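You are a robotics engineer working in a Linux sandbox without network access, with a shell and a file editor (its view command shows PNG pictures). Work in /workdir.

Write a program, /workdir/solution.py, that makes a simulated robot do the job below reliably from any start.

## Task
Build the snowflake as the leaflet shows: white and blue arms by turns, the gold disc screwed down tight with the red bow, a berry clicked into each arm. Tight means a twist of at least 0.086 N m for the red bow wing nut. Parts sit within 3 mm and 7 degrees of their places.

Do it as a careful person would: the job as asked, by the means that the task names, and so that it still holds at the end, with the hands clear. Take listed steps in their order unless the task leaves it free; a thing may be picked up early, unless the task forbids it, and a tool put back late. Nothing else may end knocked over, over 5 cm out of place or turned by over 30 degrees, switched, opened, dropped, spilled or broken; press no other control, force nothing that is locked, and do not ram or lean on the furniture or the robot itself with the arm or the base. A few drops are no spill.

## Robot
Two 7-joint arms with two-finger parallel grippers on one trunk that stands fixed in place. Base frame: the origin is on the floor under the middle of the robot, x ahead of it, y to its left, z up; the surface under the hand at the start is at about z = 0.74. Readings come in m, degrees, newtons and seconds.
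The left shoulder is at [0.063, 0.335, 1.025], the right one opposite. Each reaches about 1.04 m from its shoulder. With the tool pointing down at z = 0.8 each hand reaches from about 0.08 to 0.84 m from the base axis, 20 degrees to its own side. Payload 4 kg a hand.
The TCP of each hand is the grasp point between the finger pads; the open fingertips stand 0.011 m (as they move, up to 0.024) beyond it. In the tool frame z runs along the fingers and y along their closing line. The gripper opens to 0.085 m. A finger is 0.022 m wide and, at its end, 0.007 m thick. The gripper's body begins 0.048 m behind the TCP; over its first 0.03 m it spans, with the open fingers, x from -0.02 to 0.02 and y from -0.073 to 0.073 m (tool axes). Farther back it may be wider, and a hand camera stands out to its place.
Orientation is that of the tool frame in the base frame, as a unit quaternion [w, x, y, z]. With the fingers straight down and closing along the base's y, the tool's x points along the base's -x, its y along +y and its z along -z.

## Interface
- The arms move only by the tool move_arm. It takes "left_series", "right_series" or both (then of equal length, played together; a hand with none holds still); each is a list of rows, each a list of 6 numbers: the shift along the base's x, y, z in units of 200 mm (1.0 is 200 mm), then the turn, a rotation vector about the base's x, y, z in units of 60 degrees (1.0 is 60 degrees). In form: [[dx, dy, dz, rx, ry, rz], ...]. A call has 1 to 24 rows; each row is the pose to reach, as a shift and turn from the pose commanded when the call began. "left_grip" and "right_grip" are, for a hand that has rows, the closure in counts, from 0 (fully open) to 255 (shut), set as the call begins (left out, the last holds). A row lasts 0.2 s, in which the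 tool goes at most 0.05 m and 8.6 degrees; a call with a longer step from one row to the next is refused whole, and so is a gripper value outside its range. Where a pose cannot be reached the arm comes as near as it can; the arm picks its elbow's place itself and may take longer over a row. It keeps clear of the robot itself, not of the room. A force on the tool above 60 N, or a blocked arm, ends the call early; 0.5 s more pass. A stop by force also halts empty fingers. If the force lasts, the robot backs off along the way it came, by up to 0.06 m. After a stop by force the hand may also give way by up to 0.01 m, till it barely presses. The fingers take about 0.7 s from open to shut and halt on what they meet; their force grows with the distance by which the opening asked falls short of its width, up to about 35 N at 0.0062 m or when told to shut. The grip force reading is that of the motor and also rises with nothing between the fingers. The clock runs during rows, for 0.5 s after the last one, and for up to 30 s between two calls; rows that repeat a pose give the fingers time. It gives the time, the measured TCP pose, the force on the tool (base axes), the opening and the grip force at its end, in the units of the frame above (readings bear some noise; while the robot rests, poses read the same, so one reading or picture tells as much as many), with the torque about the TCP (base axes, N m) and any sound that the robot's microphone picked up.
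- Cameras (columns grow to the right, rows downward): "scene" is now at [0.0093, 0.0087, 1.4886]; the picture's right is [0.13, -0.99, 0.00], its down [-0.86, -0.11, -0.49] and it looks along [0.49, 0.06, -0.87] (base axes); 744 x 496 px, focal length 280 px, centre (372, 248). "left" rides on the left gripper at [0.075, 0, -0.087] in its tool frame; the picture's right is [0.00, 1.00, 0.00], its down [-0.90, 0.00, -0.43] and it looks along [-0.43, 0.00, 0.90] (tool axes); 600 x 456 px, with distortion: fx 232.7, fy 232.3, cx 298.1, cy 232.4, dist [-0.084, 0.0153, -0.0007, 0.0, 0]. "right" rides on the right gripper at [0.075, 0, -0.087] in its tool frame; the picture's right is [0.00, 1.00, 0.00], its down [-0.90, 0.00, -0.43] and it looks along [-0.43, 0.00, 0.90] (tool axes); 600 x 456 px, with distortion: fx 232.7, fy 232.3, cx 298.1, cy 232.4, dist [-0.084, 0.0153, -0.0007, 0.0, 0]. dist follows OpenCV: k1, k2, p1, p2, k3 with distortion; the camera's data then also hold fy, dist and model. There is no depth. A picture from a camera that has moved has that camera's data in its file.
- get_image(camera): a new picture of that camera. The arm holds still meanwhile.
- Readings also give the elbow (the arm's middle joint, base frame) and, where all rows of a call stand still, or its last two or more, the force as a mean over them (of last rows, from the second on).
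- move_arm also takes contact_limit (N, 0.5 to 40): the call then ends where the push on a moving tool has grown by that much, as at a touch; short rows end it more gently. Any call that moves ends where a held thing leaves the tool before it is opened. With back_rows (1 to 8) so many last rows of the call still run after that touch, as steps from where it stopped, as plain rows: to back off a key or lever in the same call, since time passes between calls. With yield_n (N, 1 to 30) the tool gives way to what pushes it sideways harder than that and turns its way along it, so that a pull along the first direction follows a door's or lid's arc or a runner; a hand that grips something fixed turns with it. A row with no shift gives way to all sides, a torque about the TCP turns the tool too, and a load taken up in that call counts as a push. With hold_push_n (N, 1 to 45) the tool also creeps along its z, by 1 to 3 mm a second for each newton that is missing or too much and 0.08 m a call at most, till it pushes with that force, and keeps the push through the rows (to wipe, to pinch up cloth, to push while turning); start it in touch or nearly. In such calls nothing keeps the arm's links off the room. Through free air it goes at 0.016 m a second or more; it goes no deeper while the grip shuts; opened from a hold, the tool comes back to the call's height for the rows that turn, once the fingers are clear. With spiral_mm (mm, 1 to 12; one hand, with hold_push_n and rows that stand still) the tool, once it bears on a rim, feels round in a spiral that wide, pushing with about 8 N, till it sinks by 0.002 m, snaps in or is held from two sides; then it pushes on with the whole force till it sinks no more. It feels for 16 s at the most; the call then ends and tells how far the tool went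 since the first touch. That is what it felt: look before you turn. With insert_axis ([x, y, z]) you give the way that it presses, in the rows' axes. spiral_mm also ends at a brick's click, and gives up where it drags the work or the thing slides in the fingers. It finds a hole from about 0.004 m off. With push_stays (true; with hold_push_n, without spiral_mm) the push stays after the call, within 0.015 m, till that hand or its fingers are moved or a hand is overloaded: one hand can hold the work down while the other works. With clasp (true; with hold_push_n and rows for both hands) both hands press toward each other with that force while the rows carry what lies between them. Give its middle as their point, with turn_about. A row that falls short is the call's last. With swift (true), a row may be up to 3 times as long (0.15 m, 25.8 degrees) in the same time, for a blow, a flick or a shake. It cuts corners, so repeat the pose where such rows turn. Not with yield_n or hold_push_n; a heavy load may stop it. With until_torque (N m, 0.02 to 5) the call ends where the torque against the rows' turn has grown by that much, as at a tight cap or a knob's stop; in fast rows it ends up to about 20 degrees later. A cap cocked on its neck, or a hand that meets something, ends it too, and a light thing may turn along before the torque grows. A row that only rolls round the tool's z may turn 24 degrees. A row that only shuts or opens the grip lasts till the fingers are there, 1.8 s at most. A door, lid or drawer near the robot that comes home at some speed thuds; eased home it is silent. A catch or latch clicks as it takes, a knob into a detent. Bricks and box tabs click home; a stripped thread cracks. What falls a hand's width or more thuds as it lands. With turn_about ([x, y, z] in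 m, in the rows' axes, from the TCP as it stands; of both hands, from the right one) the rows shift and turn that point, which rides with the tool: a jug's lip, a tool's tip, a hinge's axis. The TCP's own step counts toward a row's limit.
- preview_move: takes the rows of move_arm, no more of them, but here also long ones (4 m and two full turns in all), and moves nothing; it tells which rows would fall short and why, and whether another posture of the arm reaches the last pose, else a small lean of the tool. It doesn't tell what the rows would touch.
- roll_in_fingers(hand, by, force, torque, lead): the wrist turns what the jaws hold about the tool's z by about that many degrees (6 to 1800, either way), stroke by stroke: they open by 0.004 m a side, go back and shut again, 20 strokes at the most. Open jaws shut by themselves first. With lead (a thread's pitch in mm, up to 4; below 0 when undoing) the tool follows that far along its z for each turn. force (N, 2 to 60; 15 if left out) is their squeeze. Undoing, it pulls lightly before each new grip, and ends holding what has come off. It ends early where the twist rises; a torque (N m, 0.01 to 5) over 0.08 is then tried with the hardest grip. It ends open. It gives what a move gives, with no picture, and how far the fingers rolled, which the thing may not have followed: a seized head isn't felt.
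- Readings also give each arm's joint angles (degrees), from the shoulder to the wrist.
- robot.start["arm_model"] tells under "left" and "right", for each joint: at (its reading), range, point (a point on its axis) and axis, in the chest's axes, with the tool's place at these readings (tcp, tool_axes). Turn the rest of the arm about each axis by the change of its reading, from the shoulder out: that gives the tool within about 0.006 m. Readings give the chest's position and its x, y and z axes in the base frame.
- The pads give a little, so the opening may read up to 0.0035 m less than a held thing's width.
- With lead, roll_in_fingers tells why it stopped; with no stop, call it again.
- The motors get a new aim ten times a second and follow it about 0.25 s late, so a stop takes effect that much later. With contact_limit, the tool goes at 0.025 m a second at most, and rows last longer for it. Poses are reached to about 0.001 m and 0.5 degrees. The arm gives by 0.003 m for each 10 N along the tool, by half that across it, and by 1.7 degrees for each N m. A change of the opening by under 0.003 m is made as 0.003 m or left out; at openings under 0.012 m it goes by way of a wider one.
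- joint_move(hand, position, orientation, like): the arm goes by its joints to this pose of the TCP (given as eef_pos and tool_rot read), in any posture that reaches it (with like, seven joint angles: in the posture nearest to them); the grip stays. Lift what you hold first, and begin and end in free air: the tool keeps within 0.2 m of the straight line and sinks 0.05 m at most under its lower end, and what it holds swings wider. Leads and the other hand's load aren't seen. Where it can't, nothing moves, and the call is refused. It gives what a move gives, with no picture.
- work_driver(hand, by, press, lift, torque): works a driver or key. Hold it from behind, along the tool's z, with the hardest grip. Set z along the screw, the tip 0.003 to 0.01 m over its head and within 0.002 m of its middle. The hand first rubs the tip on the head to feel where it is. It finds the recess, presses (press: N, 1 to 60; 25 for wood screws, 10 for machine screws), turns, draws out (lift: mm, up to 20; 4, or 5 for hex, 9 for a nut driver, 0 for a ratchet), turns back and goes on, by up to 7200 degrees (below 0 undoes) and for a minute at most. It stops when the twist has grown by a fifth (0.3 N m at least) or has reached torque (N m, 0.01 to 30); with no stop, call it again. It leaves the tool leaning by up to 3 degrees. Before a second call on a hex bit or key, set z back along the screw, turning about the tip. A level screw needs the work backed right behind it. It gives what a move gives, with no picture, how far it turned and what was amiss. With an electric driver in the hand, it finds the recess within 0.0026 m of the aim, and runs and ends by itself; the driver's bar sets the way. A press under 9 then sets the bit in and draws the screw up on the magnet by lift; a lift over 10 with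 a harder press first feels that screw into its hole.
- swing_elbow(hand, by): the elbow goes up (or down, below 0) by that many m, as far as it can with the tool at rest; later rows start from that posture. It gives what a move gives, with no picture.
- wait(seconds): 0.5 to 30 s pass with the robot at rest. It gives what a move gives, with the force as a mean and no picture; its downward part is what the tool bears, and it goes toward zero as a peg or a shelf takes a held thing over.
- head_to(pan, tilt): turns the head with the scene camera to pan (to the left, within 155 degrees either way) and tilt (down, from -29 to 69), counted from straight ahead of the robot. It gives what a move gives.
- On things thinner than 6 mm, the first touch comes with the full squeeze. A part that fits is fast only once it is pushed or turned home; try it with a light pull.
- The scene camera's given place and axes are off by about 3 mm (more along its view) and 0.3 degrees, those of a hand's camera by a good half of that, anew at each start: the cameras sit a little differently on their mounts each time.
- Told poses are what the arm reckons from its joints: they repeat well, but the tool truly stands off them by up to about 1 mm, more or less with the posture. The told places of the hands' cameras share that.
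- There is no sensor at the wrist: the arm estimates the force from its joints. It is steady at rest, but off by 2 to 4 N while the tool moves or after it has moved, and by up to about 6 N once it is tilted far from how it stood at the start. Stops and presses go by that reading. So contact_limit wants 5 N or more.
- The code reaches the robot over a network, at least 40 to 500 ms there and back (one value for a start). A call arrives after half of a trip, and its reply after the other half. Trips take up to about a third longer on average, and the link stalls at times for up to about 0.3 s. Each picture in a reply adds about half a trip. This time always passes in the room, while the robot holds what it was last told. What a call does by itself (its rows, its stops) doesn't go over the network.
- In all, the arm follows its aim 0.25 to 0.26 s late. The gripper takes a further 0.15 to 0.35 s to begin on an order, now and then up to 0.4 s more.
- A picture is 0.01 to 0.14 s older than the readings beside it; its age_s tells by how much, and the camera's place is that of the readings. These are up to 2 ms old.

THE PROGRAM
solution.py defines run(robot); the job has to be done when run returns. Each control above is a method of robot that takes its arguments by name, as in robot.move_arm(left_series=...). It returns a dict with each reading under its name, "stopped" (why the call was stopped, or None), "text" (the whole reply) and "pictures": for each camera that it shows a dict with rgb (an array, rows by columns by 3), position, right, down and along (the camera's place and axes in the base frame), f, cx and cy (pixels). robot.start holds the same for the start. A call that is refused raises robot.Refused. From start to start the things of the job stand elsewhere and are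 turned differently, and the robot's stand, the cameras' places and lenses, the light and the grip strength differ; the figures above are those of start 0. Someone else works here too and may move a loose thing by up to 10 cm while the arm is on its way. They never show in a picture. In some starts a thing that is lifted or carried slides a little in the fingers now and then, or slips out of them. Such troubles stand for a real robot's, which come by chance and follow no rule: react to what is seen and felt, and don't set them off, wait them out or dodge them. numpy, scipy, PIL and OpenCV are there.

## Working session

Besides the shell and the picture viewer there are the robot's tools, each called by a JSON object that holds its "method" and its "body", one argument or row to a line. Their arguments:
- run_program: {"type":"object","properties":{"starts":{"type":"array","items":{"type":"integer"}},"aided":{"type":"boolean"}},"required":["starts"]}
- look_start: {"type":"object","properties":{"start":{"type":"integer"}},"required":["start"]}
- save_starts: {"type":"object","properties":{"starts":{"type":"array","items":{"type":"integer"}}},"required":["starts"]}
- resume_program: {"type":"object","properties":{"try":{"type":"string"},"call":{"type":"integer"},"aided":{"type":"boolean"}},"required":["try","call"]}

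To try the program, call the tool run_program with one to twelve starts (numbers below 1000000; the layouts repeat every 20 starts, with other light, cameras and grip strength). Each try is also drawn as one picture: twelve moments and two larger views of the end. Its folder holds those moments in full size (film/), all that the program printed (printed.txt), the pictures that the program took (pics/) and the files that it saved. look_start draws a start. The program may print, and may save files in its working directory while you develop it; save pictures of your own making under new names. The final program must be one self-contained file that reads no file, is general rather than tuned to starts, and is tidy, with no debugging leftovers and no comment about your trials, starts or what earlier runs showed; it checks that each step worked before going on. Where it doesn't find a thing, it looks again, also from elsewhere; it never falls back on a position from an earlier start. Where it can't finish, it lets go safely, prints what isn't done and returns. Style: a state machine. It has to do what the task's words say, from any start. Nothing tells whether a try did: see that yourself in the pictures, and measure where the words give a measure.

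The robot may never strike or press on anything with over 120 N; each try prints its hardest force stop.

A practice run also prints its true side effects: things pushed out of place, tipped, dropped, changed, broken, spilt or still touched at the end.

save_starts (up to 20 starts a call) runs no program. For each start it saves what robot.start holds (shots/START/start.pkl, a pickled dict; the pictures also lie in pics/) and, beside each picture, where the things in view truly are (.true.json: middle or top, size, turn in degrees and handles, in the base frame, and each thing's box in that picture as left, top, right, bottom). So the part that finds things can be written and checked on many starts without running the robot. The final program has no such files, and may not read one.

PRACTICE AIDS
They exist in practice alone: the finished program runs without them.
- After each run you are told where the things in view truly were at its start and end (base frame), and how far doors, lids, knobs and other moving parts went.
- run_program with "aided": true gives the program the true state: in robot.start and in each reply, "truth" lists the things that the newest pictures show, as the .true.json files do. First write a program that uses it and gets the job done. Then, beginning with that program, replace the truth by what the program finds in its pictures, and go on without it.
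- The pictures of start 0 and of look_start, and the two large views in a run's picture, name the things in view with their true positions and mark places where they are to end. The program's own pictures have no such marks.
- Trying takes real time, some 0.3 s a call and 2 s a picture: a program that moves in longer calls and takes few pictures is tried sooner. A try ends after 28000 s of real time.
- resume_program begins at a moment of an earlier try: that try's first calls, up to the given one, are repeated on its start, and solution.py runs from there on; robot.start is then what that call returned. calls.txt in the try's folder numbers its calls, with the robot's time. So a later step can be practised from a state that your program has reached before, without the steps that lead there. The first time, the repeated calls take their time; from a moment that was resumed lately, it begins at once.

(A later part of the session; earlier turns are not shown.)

```bash
cd /workdir && cat src/i_skills.py
```

```text
# ---------------------------------------------------------------- handling the parts

HALF_TURN = 180.0


@dataclass
class Load:
    thing: Thing
    grasp: Grasp
    pose: np.ndarray        # in the tool frame
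    misses: int = 0


@dataclass
class Fitting:
    """How a kind of part is brought over its place."""
    anchor: tuple           # the point that has to meet its counterpart
    lift: float             # the height over its seat at which it hangs free
    within: float           # how near it has to come
    askew: float            # by how many degrees it may be off
    slack: tuple            # how far it may have slid in the fingers, with z along the line of sight


ARM_FITTING = Fitting((-35 * MM, 0, -ARM_THICK), 19.5 * MM, 0.6 * MM, 1.2, (3, 2, 3, 3, 5, 3))
FITTINGS = {"white": ARM_FITTING, "blue": ARM_FITTING,
            "disc": Fitting((0, 0, 0), 24.5 * MM, 0.6 * MM, 2.0, (2, 1, 0.3, 0.5, 2, 0.01)),
            "bow": Fitting((0, 0, 0), 10.5 * MM, 0.4 * MM, 3.5, (2, 1, 0.1, 0.3, 1, 0.3)),
            "berry": Fitting((0, 0, -STEM_TIP), 14 * MM, 0.5 * MM, 3.0, (2, 1, 0.05, 2, 1, 0.5))}


def held_thing(hand, view, pixels=1.6, way=UP):
    """The thing in the hand. Its pose there is revised if the picture shows it off by more than these pixels.

    Only an arm is large enough to show how far away it is; the others are taken to have slid along way.
    """
    load, kind = hand.load, hand.load.thing.kind
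    if not load.grasp.widths[0] < hand.gap < load.grasp.widths[1]:
        raise Setback(f"the {NAMES[kind]} is not in the fingers")
    shape = ArmShape(ARMS[kind].mix, hand.gap / load.grasp.span) if kind in SLOTS else AnyColour(SHAPES[kind])
    sight = turn_onto(UP, (load.pose - hand.mount)[:3, 3] * [1, 0, 1])
    near, expected, slack = view.within(view.tool @ sight), inverse(sight) @ load.pose, FITTINGS[kind].slack
    options = dict(slack=slack, hidden=[view.fingers * (kind == "disc")], reaches=(3, 2, 1.5))
    seen = fit([near], shape, expected, **options)
    if not seen.good(0.7):
        slid = [placed(turn("y", angle * slack[4]) @ expected, expected[:3, 3] + [x * MM, 0, 0])
                for x, angle in product((-4, -2, 0, 2, 4, 6), (-2, 0, 2))]
        other = best_fit([near], shape, slid, **options)
        seen = other if other.match > seen.match + 0.15 else seen
    moved = near.project(apply(seen.pose, CLOUDS[kind])) - near.project(apply(expected, CLOUDS[kind]))
    if seen.good(0.55) and (kind in SLOTS or np.linalg.norm(moved, axis=1).max() > pixels):
        across, _, along = way @ (view.tool @ sight)[:3, :3]
        slide = 0.0 if kind in SLOTS else (seen.pose - expected)[0, 3]
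        deeper = (slide - np.clip(slide, -0.5 * MM, 0.5 * MM)) * along / np.copysign(max(abs(across), 0.35), across)
        load.pose = sight @ shift(z=deeper) @ seen.pose
    elif kind in SLOTS and not seen.good(0.3):
        raise Setback(f"the {NAMES[kind]} is not to be seen in the fingers")
    return Thing(kind, view.tool @ load.pose)


class Skills:
    """Picking parts up, laying them down and building them in."""

    def __init__(self, bench, pilot):
        self.bench, self.pilot = bench, pilot

    def pick(self, plan):
        hand, thing, grasp = plan.hand, plan.thing, plan.grasp
        self.pilot.go(hand, grasp.backed(RUN_IN), grasp.opening)
        hand.settle(grasp.backed(RUN_IN), 1 * MM)
        if hand.sink(RUN_IN, 6, way=grasp.way(grasp.tool)) < RUN_IN - 3 * MM:
            raise Setback(f"the fingers met something on the way to the {NAMES[thing.kind]}")
        shape = AnyColour(DISC) if thing.kind == "disc" else SHAPES[thing.kind]
        seen = fit([hand.look()], shape, thing.pose, (2, 2, 0.3, 1, 1, 0.01 if thing.kind == "disc" else 4))
        if seen.matches[0] < 0.33 or seen.seen < 0.2:
            raise Setback(f"the {NAMES[thing.kind]} is not between the fingers")
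        tool = placed(grasp.tool, grasp.tool[:3, 3] + (seen.pose - thing.pose)[:3, 3] * [1, 1, 0])
        hand.settle(shift(z=max(0.0, hand.pose[2, 3] - tool[2, 3])) @ tool, 1 * MM)
        for gap in grasp.squeezes:
            hand.grip(gap)
        in_tool = inverse(hand.pose) @ seen.pose
        in_tool[1, 3] = (inverse(grasp.tool) @ thing.pose)[1, 3]
        if not grasp.widths[0] < hand.gap < grasp.widths[1]:
            raise Setback(f"the fingers did not close on the {NAMES[thing.kind]}")
        self.bench.loose.remove(thing)
        hand.load = Load(thing, grasp, in_tool)
        if thing.kind in FASTENED:
            held_thing(hand, hand.look(), 0.0, way=np.cross(UP, tool[:3, 1]))
        hand.rise(HOVER, grasp.way(tool))
        held_thing(hand, hand.look(), 0.0)

    def release(self, hand, height=HOVER):
        """Opens the fingers and lifts them clear."""
        opening, hand.load = hand.load.grasp.opening, None
        hand.ease_off()
        hand.grip(opening)
        hand.rise(height)

    def lay(self, hand, place):
        thing = hand.load.thing
        self.pilot.go(hand, shift(z=25 * MM) @ place @ inverse(hand.load.pose))
        pose = held_thing(hand, hand.look()).pose
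        hand.sink(pose[2, 3] - place[2, 3] + 3 * MM, 5)
        thing.pose, thing.distance = hand.pose @ hand.load.pose, np.inf
        thing.layings += 1
        self.bench.loose.append(thing)
        self.release(hand)
        self.bench.observe(hand.look())

    def seat(self, view, key, held=None):
        """The pose in which a part is to sit, measured from the part that takes it."""
        bench = self.bench
        if key[0] in ("arm", "disc"):
            bench.update_hub(view, held)
            return bench.slot(key[1]) if key[0] == "arm" else bench.hub @ shift(z=ARM_THICK - HUB_TOP)
        if key[0] == "bow":
            base, slack, offset = bench.built["disc", 0], (2, 2, 0.1, 0.1, 0.1, 0.01), (0, 0, DISC_HEIGHT)
        else:
            base, slack, offset = bench.built["arm", key[1]], (2, 2, 0.7, 1, 1.5, 3), (ARM_HOLE, 0, BERRY_SEAT)
        seen = bench.measure(view, base.kind, base.pose, slack, held)
        if not seen.good(0.5, 0.2):
            return shift(*apply(base.pose, offset))
        base.pose = levelled(seen.pose, base.kind, base.pose)
        return shift(*apply(seen.pose, offset))

    def bring(self, hand, key, place):
        """Brings the held part right over its seat, going by pictures that show both.

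        After a miss it aims a little to the front or the back, where the pictures are the least sure.
        """
        kind = hand.load.thing.kind
        fitting = FITTINGS[kind]
        self.pilot.go(hand, shift(z=fitting.lift + 10 * MM) @ place @ inverse(hand.load.pose))
        aside = unit(hand.aim[:3, 0] * [1, 1, 0]) * (0, 1, -1)[hand.load.misses % 3] * MM
        for attempt in range(8):
            view = hand.look()
            held = held_thing(hand, view)
            seat = self.seat(view, key, held)
            swing = spin(turn_between(held.pose, seat)) if kind in SLOTS else turn_onto(held.pose[:3, 2], UP)
            askew = not close_to(swing, np.eye(4), MM, fitting.askew * (1 + attempt / 4))
            anchor, target = apply(held.pose, fitting.anchor), apply(seat, fitting.anchor) + UP * fitting.lift + aside
            over = apart(anchor, target) < fitting.within * (1 + attempt / 6) and abs(anchor - target)[2] < 1.2 * MM
            if over and not askew:
                return
            tool = shift(*target) @ (swing if askew else np.eye(4)) @ shift(*-anchor) @ hand.aim
            if askew and self.bench.relief(0.0).room(apply(tool, hand_cloud(hand.gap))) < 5 * MM:
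                raise Setback(f"the {NAMES[kind]} has turned too far in the fingers")
            hand.move(tool)
        raise Setback(f"the {NAMES[kind]} does not come to rest over its place")

    def sight(self, view, kind, key):
        """A part of the snowflake as a picture shows it, and its seat; the part is None if it is not there."""
        seat = self.seat(view, key, self.bench.built.get(key))
        if kind == "bow":
            starts = [seat @ flat(0, 0, z * MM, yaw) for yaw in range(0, 180, 20) for z in (0, 5)]
            seen = best_fit([view], BOW, starts, (0.3, 0.3, 3, 1, 1, 20))
        elif kind == "berry":
            seen = standing_berry([view], seat[:3, 3])
        else:
            seen = self.bench.measure(view, kind, seat, (2, 2, 2, 3, 3, 4 if kind in SLOTS else 0.01))
        return seen.pose if seen.good(0.5, 0.25) else None, seat

    def seated(self, hand, kind, key):
        """Looks at a part in the snowflake and notes where it is. Returns its pose as seen from its seat."""
        pose, seat = self.sight(hand.look(), kind, key)
        if pose is None:
            self.bench.built.pop(key, None)
            raise Setback(f"the {NAMES[kind]} is not to be seen in its place")
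        self.bench.built.setdefault(key, Thing(kind, pose)).pose = levelled(pose, kind, seat)
        return inverse(seat) @ pose

    def press(self, hand, point, depth, force):
        """Presses on a point with the shut fingertips."""
        over = placed(pointing_down(hand.easy_yaw(point)), point + UP * (fingertip(0) + 5 * MM))
        self.pilot.go(hand, over, 0.0)
        hand.settle(over)
        hand.rise(-2 * MM)
        hand.push(3 * MM + depth, force)
        hand.rise(HOVER)
        hand.grip(50 * MM)

    def build_arm(self, hand, key, place):
        kind = hand.load.thing.kind
        self.bring(hand, key, place)
        if hand.sink(ARM_FITTING.lift, 7) < ARM_FITTING.lift - 6 * MM:
            raise Setback("the arm does not go into its slot")
        self.release(hand)
        for presses_left in (2, 1, 0):
            off = self.seated(hand, kind, key)
            in_slot, tail = apart(off[:3, 3], [0, 0]) < 3 * MM, apply(off, [-30 * MM, 0, 0])
            if in_slot and tail[2] < 1.5 * MM and tilt_of(off) < 3:
                return
            if in_slot and presses_left:
                self.press(hand, apply(self.bench.slot(key[1]), tail), tail[2] + 2 * MM, 6)
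        del self.bench.built[key]
        raise Setback("the arm does not sit in its slot")

    def build_disc(self, hand, key, place):
        self.bring(hand, key, place)
        lift = FITTINGS["disc"].lift
        if hand.sink(lift + 2 * MM, 7) < lift - 4 * MM:
            raise Setback("the disc does not go down over the stud")
        self.release(hand)
        if not close_to(self.seated(hand, "disc", key), np.eye(4), 4 * MM, 6):
            del self.bench.built[key]
            raise Setback("the disc does not sit on the stud")

    def build_bow(self, hand, key, place):
        """Sets the bow on the stud and starts its thread."""
        easy, lift = hand.easy_yaw(place[:3, 3]), FITTINGS["bow"].lift
        self.bring(hand, key, place @ turn("z", easy + 120 - yaw_of(place @ inverse(hand.load.pose))))
        if not 1.5 * MM < hand.sink(lift, 6, 3 * MM) < lift - 1 * MM:
            raise Setback("the bow does not meet the stud")
        hand.roll(-210, apply(hand.pose, hand.load.pose[:3, 3]), THREAD_PITCH)
        self.release(hand, 20 * MM)
        self.seated(hand, "bow", key)

    def build_berry(self, hand, key, place):
        """Sets the stem into the hole and pushes the berry home, as far as the fingers have room."""
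        self.bring(hand, key, place)
        gone = hand.sink(10 * MM, 6, 2 * MM)
        if gone < 6.3 * MM:
            raise Setback("the berry's stem does not find the hole")
        room = self.bench.relief(1.5 * MM).room(apply(hand.pose, hand_cloud(hand.gap)))
        snapped = hand.push(min(FITTINGS["berry"].lift + 2 * MM - gone, room), 22)
        self.release(hand)
        if snapped:
            home = self.seated(hand, "berry", key)[2, 3] < 2.5 * MM
            self.bench.built[key].fast = home
        else:
            self.bench.observe(hand.look())

    def fasten_bow(self, hand, key):
        """Screws the bow down by half turns, till it twists out of line with the fingers.

        Held by the wings' ends with 20 N, that takes some 0.3 N m: well over what counts as tight.
        """
        bow = self.bench.built[key]
        centre = apply(self.bench.built["disc", 0].pose, [0, 0, DISC_HEIGHT + 27 * MM])
        easy = hand.easy_yaw(centre)
        self.pilot.go(hand, placed(pointing_down(easy + 60), centre + UP * 25 * MM), 53 * MM)
        self.seated(hand, "bow", key)
        for _ in range(22):
            yaw = easy + 60 + wrap(heading(bow.pose[:3, 0]) + 30 - easy, HALF_TURN)
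            hand.roll(yaw - easy - wrap(yaw_of(hand.aim) - easy), centre)
            hand.settle(placed(pointing_down(yaw), centre))
            hand.aim = placed(pointing_down(yaw), centre)
            width = hand.grip(39 * MM)
            if abs(width - BOW_LENGTH) > 1.5 * MM:
                raise Setback("the fingers did not close on the bow's wings")
            for _ in np.arange(yaw, easy - 70, -30):
                if hand.roll(-30, centre, THREAD_PITCH) or abs(hand.gap - width) > 0.5 * MM:
                    break
            hand.grip(53 * MM)
            height = self.seated(hand, "bow", key)[2, 3]
            if abs(wrap(heading(bow.pose[:3, 0]) + 90 - yaw_of(hand.aim), HALF_TURN)) > 12:
                hand.rise(30 * MM)
                bow.fast = height < 2.5 * MM
                return

    def fasten_berry(self, hand, key):
        """Presses on a berry that stands in its hole, till it clicks or bears the whole force at its seat."""
        berry = self.bench.built[key]
        over = berry.position + UP * (HOVER + 20 * MM)
        self.pilot.go(hand, placed(pointing_down(hand.easy_yaw(over)), over), 50 * MM)
        height = self.seated(hand, "berry", key)[2, 3]
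        self.press(hand, berry.position + UP * BALL_RADIUS, max(height, 0.0) + 3 * MM, 30)
        berry.fast = self.seated(hand, "berry", key)[2, 3] < 2 * MM

    def align_arm(self, hand, key):
        """Pushes an arm sideways by its berry, with open fingers, till it is in line with its slot."""
        def astride(yaw):
            ball = apply(arm.pose, [ARM_HOLE, 0, BERRY_SEAT])
            return placed(self.bench.slot(key[1]) @ pointing_down(yaw), ball + UP * (20 * MM + lift))

        arm, lift = self.bench.built[key], 30 * MM
        yaw = min((0, 180), key=lambda yaw: hand.strain(astride(yaw)))
        for pushes_left in (3, 2, 1, 0):
            self.pilot.go(hand, astride(yaw), 24 * MM)
            pose, seat = self.sight(hand.look(), arm.kind, key)
            if pose is None:
                raise Setback("the arm is not to be seen in its slot")
            arm.pose = levelled(pose, arm.kind, seat)
            aside = self.bench.out_of_line(key)
            if abs(aside) < 0.8 * MM or not pushes_left:
                return
            hand.settle(astride(yaw))
            if hand.sink(lift, 6) < lift - 3 * MM:
                raise Setback("the fingers met something on the way to the berry")
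            middle, reach = hand.aim, np.copysign(hand.gap / 2 - BALL_RADIUS, aside) + 1.3 * aside
            hand.follow(line(middle, shift(*-seat[:3, 1] * reach) @ middle, 2 * MM), contact_limit=15)
            hand.move(middle)
```

```bash
cd /workdir && cat src/j_job.py; cat x/q6.py
```

```text
# ---------------------------------------------------------------- the job

State = Enum("State", "LOCATE CALIBRATE SEARCH CHOOSE APPROACH PICK PLACE FASTEN ALIGN INSPECT RECOVER FINISH DONE")


class Job:
    """The state machine. Each state is the method of its name, which returns the next state."""
    MOST_SETBACKS = 40
    MOST_STEPS = 600

    def __init__(self, robot):
        self.robot = robot
        readings = dict(robot.start)
        self.hands = [Hand(robot, name, readings) for name in ("left", "right")]
        self.pilot = Pilot(self.hands)
        self.bench = self.skills = None
        self.hand = self.hands[0]       # the one at work
        self.plan = NO_PLAN
        self.looks = 0                  # close looks at the thing that is to be picked
        self.lost_at = None
        self.given_up = []              # the kinds that a whole search did not turn up
        self.astray = []                # the built-in parts that the last look did not show in their places
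        self.calibrated = self.inspected = False

    def run(self):
        state, setbacks = State.LOCATE, 0
        for step in range(self.MOST_STEPS + 5):
            try:
                state = getattr(self, state.name.lower())()
            except (Setback, self.robot.Refused) as setback:
                print(f"{state.name.lower()}: {setback}")
                setbacks += 1
                state = State.DONE if state is State.FINISH else State.RECOVER
            if state is State.DONE:
                break
            if setbacks >= self.MOST_SETBACKS or step >= self.MOST_STEPS:
                state = State.FINISH
        self.report()

    def locate(self):
        """Parks the hands and finds the board and the leaflet with the head's camera."""
        for hand in sorted(self.hands, key=lambda hand: -hand.pose[1, 3] * hand.side):
            self.pilot.park(hand)
        found = leaflet = None
        for pan, tilt in ((0, 52), (0, 42), (0, 62), (-20, 52), (20, 52)):
            self.hand.call("head_to", pan=pan, tilt=tilt)
            view = View(self.robot.get_image(camera="scene")["pictures"]["scene"])
            found = find_board(view) or found
            leaflet = find_leaflet(view, found[0]) if found else None
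            if leaflet is not None:
                break
        if found is None:
            print("The work board with the hub is not to be seen.")
            return State.FINISH
        self.bench = self.pilot.bench = Bench(*found, leaflet)
        self.skills = Skills(self.bench, self.pilot)
        return State.CALIBRATE

    def calibrate(self):
        """Each hand looks at the hub from three sides. That tells where the hub and the camera truly are."""
        bench, hubs = self.bench, []
        for self.hand in self.hands:
            hand, rows, sights, yaws = self.hand, [], [], []
            for yaw in (-80, 0, 80, 40, -40):
                over = bench.hub[:3, 3] + UP * 64 * MM
                self.pilot.go(hand, placed(pointing_down(hand.easy_yaw(over) + yaw), over), 0.085)
                view = hand.look()
                starts = [bench.hub @ shift(x * MM, y * MM) for x, y in product(range(-10, 11, 5), repeat=2)]
                hub = best_fit([view], HUB, starts, (4, 4, 3, 0.5, 0.5, 3))
                if hub.good(0.6, 0.5):
                    rows.append(np.c_[np.eye(3)[:, :2], view.tool[:3, :3]])
                    sights.append(hub.pose[:3, 3] - UP * bench.hub[2, 3])
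                    yaws.append(heading(hub.pose[:3, 0]))
                if len(rows) == 3:
                    break
            if len(rows) < 2:
                raise Setback(f"the {hand.name} hand's camera does not find the hub")
            solution = np.linalg.lstsq(np.vstack(rows), np.concatenate(sights), rcond=None)[0]
            hand.mount_error += solution[2:]
            bench.hub = flat(*solution[:2], bench.hub[2, 3], np.mean(yaws))
            hubs.append(solution[:2])
            self.survey(hand)
        bench.board = placed(bench.hub, [*np.mean(hubs, 0), bench.board[2, 3]])
        self.calibrated = True
        return State.CHOOSE

    def survey(self, hand):
        """Looks over the hand's half of the table from high up."""
        self.bench.board = placed(self.bench.hub, self.bench.hub[:3, 3] - UP * HUB_TOP)
        for x, y in ((-0.09, 0.12), (0.0, 0.33)):
            self.look_from(hand, placed(pointing_down(180, 10), apply(self.bench.board, [x, y * hand.side, 0.27])))

    def look_from(self, hand, pose):
        self.hand = hand
        self.pilot.go(hand, pose, 0.085)
        view = hand.look()
        self.bench.observe(view)
        return view

    def look_at(self, point, height, yaws=(0, -70, 70, -130, 130)):
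        """Looks at a place from above, with whichever hand and from whichever side is the easiest."""
        relief, leaflet, views = self.bench.relief(Pilot.MARGIN), Relief(0.0).add(self.bench.leaflet_pieces()), []
        for hand, (rank, yaw), x, y in product(self.hands, enumerate(yaws), (0, -0.05, -0.1), (0, -0.09, 0.09)):
            pose = placed(pointing_down(hand.easy_yaw(point) + yaw), [point[0] + x, point[1] + y, TABLE_Z + height])
            if relief.room(apply(pose, hand_cloud(0.085))) > Pilot.MARGIN:
                blocked = leaflet.room(np.linspace((pose @ hand.mount)[:3, 3], point, 20)[:-2]) < 0
                cost = rank + 20 * abs(x) + 40 * abs(y) + 10 * blocked + 2 * apart(point, hand.aim[:3, 3])
                views.append((cost + hand.strain(pose), hand, pose))
        cost, hand, pose = min(views, key=lambda view: view[0], default=(np.inf, None, None))
        return self.look_from(hand, pose) if np.isfinite(cost) else None

    def examine(self, thing, view):
        """Adds a second picture of a thing to one just taken, with the hand rolled to a side."""
        hand, relief = self.hand, self.bench.relief(Pilot.MARGIN)
        asides = [hand.aim @ turn("z", angle) for angle in (55, -55)]
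        asides = [pose for pose in asides if relief.room(apply(pose, hand_cloud(hand.gap))) > Pilot.MARGIN]
        for pose in sorted(asides, key=lambda pose: hand.strain(pose) + hand.path_strain(line(hand.aim, pose))):
            if self.pilot.fly(hand, pose, None):
                return self.bench.revise(thing, [view, hand.look()])

    def search(self):
        """Looks for missing parts: where one was lost, all over the table, beside the leaflet, then from lower down."""
        bench = self.bench
        looks = [] if self.lost_at is None else [partial(self.look_at, self.lost_at, 0.15)]
        looks += [partial(self.survey, hand) for hand in sorted(self.hands, key=lambda hand: hand is not self.hand)]
        if bench.leaflet is not None:
            looks += [partial(self.look_at, apply(bench.board @ bench.leaflet, [x, y, 0]), 0.13, yaws)
                      for x, y, yaws in ((-0.03, 0.23, (90, 45)), (-0.11, 0.14, (0, 70, -70)), (-0.03, -0.23, (-90, -45)))]
        for yaws in ((0, -70, 70), (-90, 90)):
            looks += [partial(self.look_at, apply(bench.board, [x, y, 0]), 0.16, yaws)
                      for y in (-0.54, -0.36, -0.18, 0, 0.18, 0.36, 0.54) for x in (-0.06, 0.14)]
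        for look in looks:
            look()
            if set(bench.missing()) <= set(self.given_up):
                break
        self.lost_at, self.given_up = None, bench.missing()
        return State.CHOOSE

    def next_kind(self):
        """The kind of part that comes next in the leaflet."""
        return next((kind for kind in COUNTS if self.bench.wanted(kind)), None)

    def to_fasten(self):
        """The key of a bow or berry that is in its place but not yet fast."""
        return next((key for key, thing in self.bench.built.items()
                     if thing.kind in FASTENED and not thing.fast and thing.troubles < 5), None)

    def to_align(self):
        """The key of an arm with a berry that has been dragged out of line with its slot."""
        built = self.bench.built
        return next((key for key, thing in built.items() if key[0] == "arm" and ("berry", key[1]) in built
                     and abs(self.bench.out_of_line(key)) > 1.3 * MM and thing.troubles < 2), None)

    def choose(self):
        bench, kind = self.bench, self.next_kind()
        if not set(bench.missing()) <= set(self.given_up):
            return State.SEARCH
        if self.to_fasten():
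            return State.FASTEN
        if kind is None or not bench.of_kind(kind):
            return State.ALIGN if self.to_align() else State.FINISH if self.inspected else State.INSPECT
        things = bench.of_kind(kind)
        self.plan, self.looks = next_move(bench, self.hands, kind, things), 0
        if self.plan.thing:
            return State.APPROACH
        thing = min(obstacles(bench, kind, things) + things, key=lambda thing: thing.troubles)
        view = self.look_at(thing.position, 0.085, np.roll((0, -70, 70, -130, 130), -thing.troubles))
        if view and thing in bench.loose:
            bench.update_leaflet(view)
            self.examine(thing, view)
        thing.troubles += 1
        if thing.troubles > 2:
            raise Setback(f"there is no way to take the {NAMES[thing.kind]}")
        return State.CHOOSE

    def approach(self):
        """Hovers over the thing, looks at it closely and plans anew, till the plan stays much as it is."""
        old, self.hand, kind = self.plan, self.plan.hand, self.next_kind()
        self.pilot.go(old.hand, old.grasp.backed(HOVER), old.grasp.opening)
        view = old.hand.look()
        if old.thing not in self.bench.observe(view):
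            self.lost_at = old.thing.position
            if old.thing in self.bench.loose:
                self.bench.loose.remove(old.thing)
            return State.CHOOSE
        self.examine(old.thing, view)
        things = [old.thing] if old.thing.kind == kind else self.bench.of_kind(kind)
        self.plan, self.looks = next_move(self.bench, self.hands, kind, things), self.looks + 1
        if self.plan.thing is None or self.looks > 6:
            raise Setback(f"there is no way to take the {NAMES[old.thing.kind]}")
        same = self.plan.hand is old.hand and close_to(self.plan.grasp.tool, old.grasp.tool, 25 * MM, 85)
        return State.PICK if self.plan.thing is old.thing and (same or self.looks >= 3) else State.APPROACH

    def pick(self):
        self.hand, self.lost_at = self.plan.hand, self.plan.thing.position
        self.skills.pick(self.plan)
        return State.PLACE

    def place(self):
        plan = self.plan
        self.lost_at, self.inspected = plan.place[:3, 3], False
        if plan.key is None:
            self.skills.lay(self.hand, plan.place)
        else:
            getattr(self.skills, f"build_{plan.key[0]}")(self.hand, plan.key, plan.place)
        self.plan = NO_PLAN
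        return State.CHOOSE

    def work_on(self, key, skill):
        """Has the hand that gets at it best use a skill on a built-in part."""
        def effort(hand):
            over = placed(pointing_down(hand.easy_yaw(thing.position)), thing.position + UP * 30 * MM)
            return hand.strain(over) + 3 * apart(hand.aim[:3, 3], thing.position)

        thing = self.bench.built[key]
        thing.troubles += 1
        self.hand, self.inspected = min(self.hands, key=effort), False
        skill(self.hand, key)
        return State.CHOOSE

    def fasten(self):
        key = self.to_fasten()
        return self.work_on(key, getattr(self.skills, f"fasten_{key[0]}"))

    def align(self):
        return self.work_on(self.to_align(), self.skills.align_arm)

    def inspect(self):
        """Looks at the snowflake once more, from several sides. A berry that is gone is looked for again."""
        bench = self.bench
        self.inspected, self.astray = True, list(bench.built)
        for yaws in ((0, -70, 70), (-110, -70), (110, 70)):
            view = self.astray and self.look_at(bench.hub[:3, 3], 0.13, yaws)
            for key in list(self.astray) if view else ():
                pose, seat = self.skills.sight(view, bench.built[key].kind, key)
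                if pose is not None and close_to(pose, seat, 3 * MM, 7 if key[0] == "arm" else 360):
                    self.astray.remove(key)
        for key in [key for key in self.astray if key[0] == "berry"]:
            self.astray.remove(key)
            del bench.built[key]
        return State.CHOOSE

    def recover(self):
        """Gets the hand clear. A part that it still holds is tried again, or else laid down."""
        hand, plan = self.hand, self.plan
        hand.ease_off()
        hand.aim = hand.pose
        if hand.load is None and hand.aim[2, 3] < Pilot.FLOOR + 30 * MM:
            hand.grip(plan.grasp.opening if plan.grasp else 53 * MM)
        if plan.grasp and plan.grasp.slanted:
            hand.rise(RUN_IN, plan.grasp.way(hand.aim))
        hand.rise(max(0.0, Pilot.FLOOR + HOVER - hand.aim[2, 3]))
        if not self.calibrated:
            return State.CALIBRATE if self.bench else State.LOCATE
        if plan.thing:
            plan.thing.troubles += 1
            self.bench.failed.append(plan)
        view, held = hand.look(), None
        try:
            held = hand.load and held_thing(hand, view)
        except Setback:
            self.lost_at, hand.load = hand.pose[:3, 3], None
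        self.bench.observe(view, held)
        if held is None:
            self.plan = NO_PLAN
            return State.CHOOSE
        thing = hand.load.thing
        thing.pose = held.pose
        hand.load.misses += 1
        pick = Plan(0.0, thing, hand, replace(hand.load.grasp, tool=view.tool))
        planner = Planner(self.bench, [hand], thing)
        building = planner.building([pick]) if plan.key and hand.load.misses % 3 else NO_PLAN
        self.plan = building if building.thing else planner.laying([pick])
        if self.plan.thing is None:
            self.plan = plan
        return State.PLACE

    def finish(self):
        """Lets go of what is held, low over the table, and parks the hands."""
        for hand in self.hands:
            if hand.load:
                hand.sink(hand.pose[2, 3] - TABLE_Z, 6)
                self.skills.release(hand)
        for hand in sorted(self.hands, key=lambda hand: hand is not self.hand):
            self.pilot.park(hand)
        return State.DONE

    def report(self):
        built = self.bench.built if self.bench else {}
        kinds = [thing.kind for thing in built.values()]
        undone = [f"{count - kinds.count(kind)} x {NAMES[kind]} not built in"
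                  for kind, count in COUNTS.items() if kinds.count(kind) < count]
        undone += [f"a {NAMES[thing.kind]} is not fast" for thing in built.values()
                   if thing.kind in FASTENED and not thing.fast]
        undone += [f"a {NAMES[built[key].kind]} is out of place" for key in self.astray if key in built]
        print("Not done: " + "; ".join(undone) + "." if undone else "The snowflake is built.")


def run(robot):
    Job(robot).run()
import sys; sys.path.insert(0,'/workdir'); sys.path.insert(0,'/workdir/x')
from berr import *
C=[c for p in sys.argv[1:] for c in cases(p)]
for lean in (0,1):
    S=[c for c in C if (c[3]>8)==lean]; A=np.array([[*c[4],*c[5],*(c[4]-c[5])[:2]] for c in S]); print(lean,len(S),A.mean(0),A.std(0))
S=[c for c in C if c[3]>8]; A=np.array([[c[7][0],c[7][2],c[4][2],(c[4]-c[5])[0],c[3]] for c in S]); print(np.corrcoef(A.T).round(2).tolist())
print([(c[0][-3:],c[1],c[3],float(round((c[4]-c[5])[0],1)),c[6]) for c in C if abs(c[4]-c[5])[0]>1.9 or c[6]<6.3])
```

```bash
cd /workdir && cat src/a_base.py src/e_hand.py
```

```text
"""Builds the foam snowflake: six arms into the hub, the gold disc, the red bow, six berries.

Lengths are in metres and angles in degrees. A pose is a 4 x 4 matrix in the base frame.
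"""
from contextlib import suppress
from copy import copy
from dataclasses import dataclass, replace
from enum import Enum
from functools import cached_property, lru_cache, partial
from itertools import product, takewhile

import cv2
import numpy as np
from scipy.ndimage import map_coordinates
from scipy.spatial import ConvexHull
from scipy.spatial.transform import Rotation

MM = 0.001
UP = np.array([0.0, 0.0, 1.0])

# The kit. Heights count from the top of the work board.
TABLE_Z = 0.74
BOARD_THICK = 9 * MM
BOARD_BOX = (-0.14, 0.16, -0.36, 0.36)         # x and y limits, seen from the hub
RACK_BOX = (0.088, 0.112, 0.16, 0.34)
RACK_TOP = 14 * MM
HUB_TOP = 17 * MM
STUD_TOP = 40 * MM
ARM_THICK = 18 * MM
ARM_SPAN = 48.7 * MM                           # across the long branches, where it is gripped
ARM_SEAT = 70.0 * MM                           # from the hub's axis to a seated arm's grip point
ARM_TAIL = -44.2 * MM
ARM_HOLE = 10.8 * MM
DISC_RADIUS = 35.3 * MM
DISC_HEIGHT = 14 * MM
BOSS_WIDTH = 29 * MM
BOW_LENGTH = 42 * MM
BOW_HEIGHT = 14 * MM
THREAD_PITCH = 1 * MM
BALL_RADIUS = 7.6 * MM
STEM_RADIUS = 2.95 * MM
STEM_TIP = 19 * MM                             # from the middle of a berry's ball
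BERRY_SEAT = 7.5 * MM                          # the ball's middle over the face that it sits on
RESTING_DIP = 17.0                             # a lying berry rests level, or with its stem dipped by this
LEAFLET_SIZE = (0.193, 0.42, 0.265)
LEAFLET_LEAN = 0.15                            # how far its top stands behind its foot
LEAFLET_FOOT = 3 * MM                          # the plate that it stands on


# ---------------------------------------------------------------- poses

def unit(v):
    v = np.asarray(v, float)
    return v / (np.linalg.norm(v, axis=-1, keepdims=True) + 1e-12)


def shift(x=0.0, y=0.0, z=0.0):
    pose = np.eye(4)
    pose[:3, 3] = x, y, z
    return pose


def spin(rotvec):
    """The pose of a turn by a rotation vector in degrees."""
    pose = np.eye(4)
    pose[:3, :3] = Rotation.from_rotvec(rotvec, degrees=True).as_matrix()
    return pose


def turn(axis, angle):
    i, j = {"x": (1, 2), "y": (2, 0), "z": (0, 1)}[axis]
    pose = np.eye(4)
    pose[i, i] = pose[j, j] = np.cos(np.radians(angle))
    pose[j, i] = np.sin(np.radians(angle))
    pose[i, j] = -pose[j, i]
    return pose


def placed(pose, position):
    """The same orientation at another position."""
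    pose = pose.copy()
    pose[:3, 3] = position
    return pose


def inverse(pose):
    return np.linalg.inv(pose)


def apply(pose, points):
    return np.asarray(points, float) @ pose[:3, :3].T + pose[:3, 3]


def turn_between(a, b):
    """The rotation vector, in base axes, that takes pose a's orientation to pose b's."""
    return Rotation.from_matrix(b[:3, :3] @ a[:3, :3].T).as_rotvec(degrees=True)


def close_to(a, b, distance, angle):
    return np.linalg.norm((a - b)[:3, 3]) < distance and np.linalg.norm(turn_between(a, b)) < angle


def angle_between(u, v):
    return float(np.degrees(np.arccos(np.clip(unit(u) @ unit(v), -1, 1))))


def turn_onto(u, v):
    """The shortest turn that takes direction u to direction v."""
    return spin(unit(np.cross(u, v)) * angle_between(u, v))


def heading(v):
    return float(np.degrees(np.arctan2(v[1], v[0])))


def wrap(angle, period=360.0):
    return (angle + period / 2) % period - period / 2


def flat(x, y, z, yaw=0.0):
    return shift(x, y, z) @ turn("z", yaw)


def pointing_down(yaw, tilt=0.0):
    """A tool orientation with the camera at the side opposite to the heading yaw.

    A tilt swings the fingertips toward the camera's side, so that the camera goes up.
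    """
    return turn("z", yaw) @ turn("y", 180 + tilt)


def yaw_of(tool):
    return heading(-tool[:3, 0])


def apart(a, b):
    """The level distance between two positions."""
    return float(np.hypot(*(np.asarray(a)[:2] - np.asarray(b)[:2])))


def box(x0, x1, y0, y1, z0, z1):
    return np.array([[x, y, z] for x in (x0, x1) for y in (y0, y1) for z in (z0, z1)], float)


def rectangle(x0, x1, y0, y1):
    return np.array([[x0, y0], [x1, y0], [x1, y1], [x0, y1]])


def ring(radius, z, count=24):
    a = np.arange(count) * 2 * np.pi / count
    return np.c_[radius * np.cos(a), radius * np.sin(a), np.full(count, z)]


def prism(outline, z0, z1):
    outline = np.asarray(outline, float)
    return np.vstack([np.c_[outline, np.full(len(outline), z)] for z in (z0, z1)])


def surface(pieces, spacing):
    """Points that cover the faces of convex pieces."""
    points = []
    for piece in pieces:
        for corners in piece[ConvexHull(piece).simplices]:
            n = int(np.ceil(np.linalg.norm(corners - np.roll(corners, 1, 0), axis=1).max() / spacing))
            i, j = np.nonzero(np.add.outer(np.arange(n + 1), np.arange(n + 1)) <= n)
            points.append(np.c_[i, j, n - i - j] @ corners / n)
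    points = np.vstack(list(pieces) + points)
    return points[np.unique(np.round(points / spacing), axis=0, return_index=True)[1]]


# ---------------------------------------------------------------- the robot

GIVE = 1.2 * MM         # by how much an arm may stay behind its aim for each newton
HOVER = 50 * MM
RUN_IN = 28 * MM        # the last stretch to a thing, on which the hand feels its way


class Setback(Exception):
    """A step did not work out; the job looks again and retries."""


class Linkage:
    """An arm's kinematics, to choose postures that keep clear of limits and singularities."""
    UPPER_ARM, FOREARM, WRIST = 0.4207, 0.3143, 0.3095

    def __init__(self, model, chest):
        self.limits = np.radians(model["range"])
        self.shoulder = np.array(model["point"][1]) + chest
        rotation, self.signs = np.eye(3), []
        for axis, angle in zip(unit(model["axis"]), model["at"]):
            self.signs.append(np.sign(np.sum(rotation @ axis)))
            rotation = rotation @ spin(-angle * axis)[:3, :3]
        self.stretched = rotation @ np.array(model["tool_axes"]).T      # the tool's axes with all joints at 0

    def posture(self, pose):
        """The joints that reach a pose with the elbow up; None if it is out of reach."""
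        wrist = pose[:3, 3] - self.WRIST * pose[:3, 2]
        reach = wrist - self.shoulder
        cosine = (reach @ reach - self.UPPER_ARM ** 2 - self.FOREARM ** 2) / (2 * self.UPPER_ARM * self.FOREARM)
        if abs(cosine) > 1 or wrist[0] < 0.2:
            return None
        bend, swing = np.arccos(cosine), np.arctan2(reach[1], reach[0])
        lift = (np.arctan2(np.hypot(*reach[:2]), reach[2])
                - np.arctan2(self.FOREARM * np.sin(bend), self.UPPER_ARM + self.FOREARM * cosine))
        forearm = turn("z", np.degrees(swing)) @ turn("y", np.degrees(lift + bend))
        m = forearm[:3, :3].T @ pose[:3, :3] @ self.stretched.T
        twist, nod = np.arctan2(m[1, 2], m[0, 2]), np.arccos(np.clip(m[2, 2], -1, 1))
        return np.array([swing, lift, 0.0, bend, twist, nod, np.arctan2(m[2, 1], -m[2, 0])]) * self.signs

    def strain(self, q):
        """How awkward a posture is: about 0 for an easy one, infinite for one that is not to be used."""
        if q is None:
            return np.inf
        rooms = np.degrees(np.minimum(q - self.limits[:, 0], self.limits[:, 1] - q))
        rooms[3] *= 3
        elbow, wrist = np.degrees(q[3]), abs(np.degrees(q[5]))
        if rooms.min() < 6 or elbow < 20:
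            return np.inf
        return (max(0, 35 - rooms.min()) / 12 + max(0, 45 - elbow) / 12 + max(0, 30 - wrist) / 8
                + max(0, abs(q[4]) - 1.6) ** 2)


def blend(a, b, share, extra_yaw=0.0):
    """A pose on the way from a to b: it swings about the vertical, by extra_yaw more, and tilts."""
    x, y, z, w = Rotation.from_matrix(b[:3, :3] @ a[:3, :3].T).as_quat(canonical=True)
    yaw = np.degrees(2 * np.arctan2(z, w))
    tilt = turn_between(a, turn("z", -yaw) @ b)
    pose = turn("z", (yaw + extra_yaw) * share) @ spin(tilt * share) @ a
    return placed(pose, a[:3, 3] + (b - a)[:3, 3] * share)


def line(a, b, step=0.04, extra_yaw=0.0):
    """The poses of the rows that lead from a to b."""
    swing = 8 * np.linalg.norm(turn_between(a, blend(a, b, 1 / 8, extra_yaw)))
    count = max(1, int(np.ceil(np.linalg.norm((b - a)[:3, 3]) / step)), int(np.ceil(swing / 7.8)))
    return [blend(a, b, (i + 1) / count, extra_yaw) for i in range(count)]


class Hand:
    """One arm with its gripper and camera. aim is the pose that it was last told to hold."""

    def __init__(self, robot, name, readings):
        self.robot, self.name, self.readings = robot, name, readings
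        self.side = 1 if name == "left" else -1
        self.linkage = Linkage(readings["arm_model"][name], np.array(readings["chest position"]))
        self.aim = self.pose
        self.mount = inverse(self.pose) @ View(readings["pictures"][name]).pose
        self.mount_error = np.zeros(3)
        self.load = None
        self.heard = ""

    def reading(self, key):
        return np.array(self.readings[f"{self.name}_{key}"], float)

    @property
    def pose(self):
        pose = shift(*self.reading("eef_pos"))
        pose[:3, :3] = Rotation.from_quat(np.roll(self.reading("tool_rot"), -1)).as_matrix()
        return pose

    @property
    def gap(self):
        return float(self.reading("finger_gap"))

    @property
    def joints(self):
        return np.radians(self.reading("joint angles"))

    @property
    def parking(self):
        return placed(pointing_down(180), [0.36, 0.45 * self.side, 1.0])

    def strain(self, pose):
        """How awkward it is for this arm to hover over a pose and go down to it.

        It stays away from where the other one is parked.
        """
        if min(pose[1, 3] * self.side, apply(pose, [0, 0, -Linkage.WRIST])[1] * self.side) < -0.27:
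            return np.inf
        return max(self.linkage.strain(self.linkage.posture(shift(z=z) @ pose)) for z in (0.0, HOVER))

    def path_strain(self, poses):
        """How awkward the arm gets on its way through these poses; its last joint must not wind up."""
        postures = [self.linkage.posture(pose) for pose in poses]
        rolls = np.unwrap([self.joints[6]] + [q[6] for q in postures if q is not None])
        wound_up = abs(rolls[-1]) > np.pi
        return np.inf if wound_up else 0.3 * min(max(map(self.linkage.strain, postures)), 12.0)

    def easy_yaw(self, position):
        """The yaw of a hand pointing down at which its last joint is in the middle of its range."""
        return 180 + heading(np.asarray(position)[:2] - self.linkage.shoulder[:2])

    def call(self, control, **arguments):
        reply = getattr(self.robot, control)(**arguments)
        self.readings.update(reply)
        self.heard += " ".join(row for row in reply["text"].split("\n") if row.startswith("heard"))
        return reply

    def look(self):
        picture = dict(self.call("get_image", camera=self.name)["pictures"][self.name])
        picture["position"] = picture["position"] - self.pose[:3, :3] @ self.mount_error
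        return View(picture, shift(*-self.mount_error) @ self.mount, self.gap)

    def series(self, poses):
        rows, swing = [], np.zeros(3)
        for pose in poses:
            short = turn_between(self.aim, pose)
            swing = min(short, short - 360 * unit(short), key=lambda way: np.linalg.norm(way - swing))
            rows.append([*(pose - self.aim)[:3, 3] / 0.2, *swing / 60])
        return {f"{self.name}_series": rows}

    def can_follow(self, poses):
        few = [poses[i] for i in np.unique(np.linspace(0, len(poses) - 1, 24).round().astype(int))]
        return f"{self.name} hand would fall short" not in self.robot.preview_move(**self.series(few))

    def follow(self, poses, gap=None, **options):
        """Runs through the poses, one to a row. Returns why it was stopped, or None."""
        grip = {} if gap is None else {f"{self.name}_grip": int(np.clip(round(256 - gap / 0.0851 * 255), 0, 255))}
        while poses:
            count = 1
            while count < min(24, len(poses)) and np.linalg.norm(turn_between(self.aim, poses[count])) < 165:
                count += 1
            batch, poses = poses[:count], poses[count:]
            stopped = self.call("move_arm", **self.series(batch), **grip, **options)["stopped"]
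            self.aim, grip = self.pose if stopped else batch[-1], {}
            if stopped:
                return stopped
        return None

    def travel(self, poses, gap=None):
        """Runs through poses in free air."""
        stopped = self.follow(poses, gap)
        if stopped or not close_to(self.pose, self.aim, 15 * MM, 5):
            raise Setback(f"the {self.name} hand fell short: {stopped or 'its pose was not reached'}")

    def move(self, pose, step=0.015, gap=None):
        self.travel(line(self.aim, pose, step), gap)

    def rise(self, height, way=UP):
        self.move(shift(*way * height) @ self.aim)

    def sink(self, depth, force, step=4 * MM, way=UP):
        """Goes down till it has gone that deep or meets that force. Returns how far it has gone.

        The force is only an estimate, so a touch counts once a second try gets no farther.
        """
        start, goal, gone, before = self.pose, shift(*-way * depth) @ self.aim, 0.0, -np.inf
        while gone - before > 2 * MM:
            stopped = self.follow(line(self.aim, goal, step), contact_limit=force)
            before, gone = gone, (start - self.pose)[:3, 3] @ way
            if not stopped:
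                break
        return gone

    def ease_off(self):
        """Takes the aim back to where the hand is, so that it presses no more."""
        if not close_to(self.pose, self.aim, 1.5 * MM, 2):
            self.follow(line(self.aim, self.pose, 0.015))

    def push(self, depth, force, step=2.5 * MM):
        """Pushes down step by step to that depth or force, and eases off. A snap ends it; tells if there was one.

        Under load the arm also yields to a side, which would jam a peg, so each step takes that out.
        """
        start, rest = self.pose, self.reading("force")[2]
        self.heard = ""
        for _ in range(int((depth + force * GIVE) / step)):
            x, y, gone = (start - self.pose)[:3, 3]
            if "snap" in self.heard or gone > depth or self.reading("force")[2] - rest > force:
                break
            if self.follow([shift(x, y, -step) @ self.aim]):
                break
        self.ease_off()
        return "snap" in self.heard

    def roll(self, angle, centre, lead=0.0):
        """Turns about the vertical through centre, along a right-hand thread. Returns why it was stopped, or None."""
        upright = np.linalg.norm(self.aim[:2, 2]) < 0.005 and apart(centre, self.aim[:3, 3]) < 0.3 * MM
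        count = int(np.ceil(abs(angle) / (20 if upright else 8))) or 1
        return self.follow([flat(*centre + UP * lead * a / 360, a) @ shift(*-centre) @ self.aim
                            for a in np.arange(1, count + 1) * angle / count])

    def grip(self, gap):
        """Sets the opening and waits till the fingers are there, bear on something or rest. Returns the opening."""
        self.follow([self.aim], gap)
        before = np.inf
        for _ in range(4):
            if min(abs(self.gap - gap), abs(self.gap - before)) < 1 * MM or self.reading("grip_force") > 10:
                break
            before = self.gap
            self.call("wait", seconds=0.5)
        return self.gap

    def settle(self, pose, within=0.6 * MM):
        """Moves to a pose nearby and takes out what the joints' friction leaves of the way."""
        for _ in range(3):
            if close_to(self.pose, pose, within, 0.8):
                return
            swing = spin(turn_between(self.pose, pose))
            self.move(placed(swing @ self.aim, (self.aim + pose - self.pose)[:3, 3]))
            if not close_to(self.aim, self.pose, 1 * MM, 1.0):
                self.aim = self.pose

    def raise_elbow(self, sag):
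        """Turns of the hand let the elbow sag to a side; this brings it up if it is out by more than sag."""
        if abs(np.sin(self.joints[1]) * np.sin(self.joints[2])) > np.sin(np.radians(sag)):
            self.call("swing_elbow", hand=self.name, by=0.3)

    def repose(self):
        """Goes to the parking place by the joints, into the posture with the elbow up.

        A wrist that is bent the wrong way is first swung up through its straight line.
        """
        goal, wrist = self.parking, apply(self.parking, [0, 0, -Linkage.WRIST])
        if self.joints[5] * self.linkage.signs[5] < 0 and close_to(self.aim, goal, 0.01, 2):
            for tilt in (55, 65, 80):
                raised = placed(pointing_down(self.easy_yaw(wrist), tilt), wrist) @ shift(z=Linkage.WRIST)
                self.follow(line(self.aim, raised))
        with suppress(self.robot.Refused):
            reply = self.call("joint_move", hand=self.name, position=goal[:3, 3].tolist(),
                              orientation=np.roll(Rotation.from_matrix(goal[:3, :3]).as_quat(), 1).tolist(),
                              like=np.degrees(self.linkage.posture(goal)).tolist())
            self.aim = self.pose if reply["stopped"] else goal
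```

```bash
cd /workdir && cat x/berr.py; ./py x/q6.py runs/036* runs/039* 2>&1 | tail; ls runs | tail -8
```

```text
# error of held berry and of seat in the last picture before each insertion, along the camera's level direction
import sys,re; sys.path.insert(0,'/workdir'); sys.path.insert(0,'/workdir/x')
from dev import *
from jud import things
np.set_printoptions(precision=1)
def parse(l):
    m=re.search(r'\[([^\]]*)\] ypr\[([^\]]*)\]',l); P=np.eye(4); P[:3,3]=np.array(m[1].split(),float)*MM
    P[:3,:3]=Rotation.from_euler('ZYX',np.array(m[2].split(),float),degrees=True).as_matrix(); return P
def cases(pat):
  for d in sorted(glob.glob(f'/workdir/runs/{pat}*')):
    TS={v:t for n,v,t in pickle.load(open(d+'/truths.pkl','rb'))}; VS=pickle.load(open(d+'/views.pkl','rb'))
    i=held=seat=None
    for l in open(d+'/log.txt'):
        if ' look ' in l: i=int(l.split()[2])
        if '    held [' in l: held=parse(l)
        if " seat ('berry'" in l: seat=parse(l)
        if ' sink ' in l and ' of 10.0' in l and seat is not None:
            v=VS[i]; T=things(TS[i]); B=v['tool']@held; mid=apply(B,[0,0,-.0057])
            b=min((x for x in T if 'berry' in x['name']),key=lambda x:np.linalg.norm(mid-x['centre']))
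            a=min((x for x in T if 'arm' in x['name']),key=lambda x:apart(seat[:3,3],x['centre']))
            hole=apply(flat(*a['centre'],a['yaw']+90),[.0087,0,.009+.0075])
            F=turn('z',heading(v['tool'][:3,0]))[:3,:3]
            yield d[-12:],i,v['name'],round(tilt_of(v['tool']@turn('x',180))),(b['centre']-mid)@F*1e3,(hole-seat[:3,3])@F*1e3,float(l.split()[2]),held[:3,3]*1e3
if __name__=='__main__':
    for pat in sys.argv[1:]:
        for c in cases(pat): print(*c[:4],'berry err',c[4],'seat err',c[5],'diff',(c[4]-c[5])[:2],'sink',c[6],c[7])
numpy/lib/_function_base_impl.py:3057: RuntimeWarning: Degrees of freedom <= 0 for slice
  c = cov(x, y, rowvar, dtype=dtype)
numpy/lib/_function_base_impl.py:2914: RuntimeWarning: divide by zero encountered in divide
  c *= np.true_divide(1, fact)
numpy/lib/_function_base_impl.py:2914: RuntimeWarning: invalid value encountered in multiply
  c *= np.true_divide(1, fact)
0 0 nan nan
1 0 nan nan
nan
[]
039_start147
039_start148
039_start149
039_start150
039_start151
039_start152
040_start150
041_start150
```

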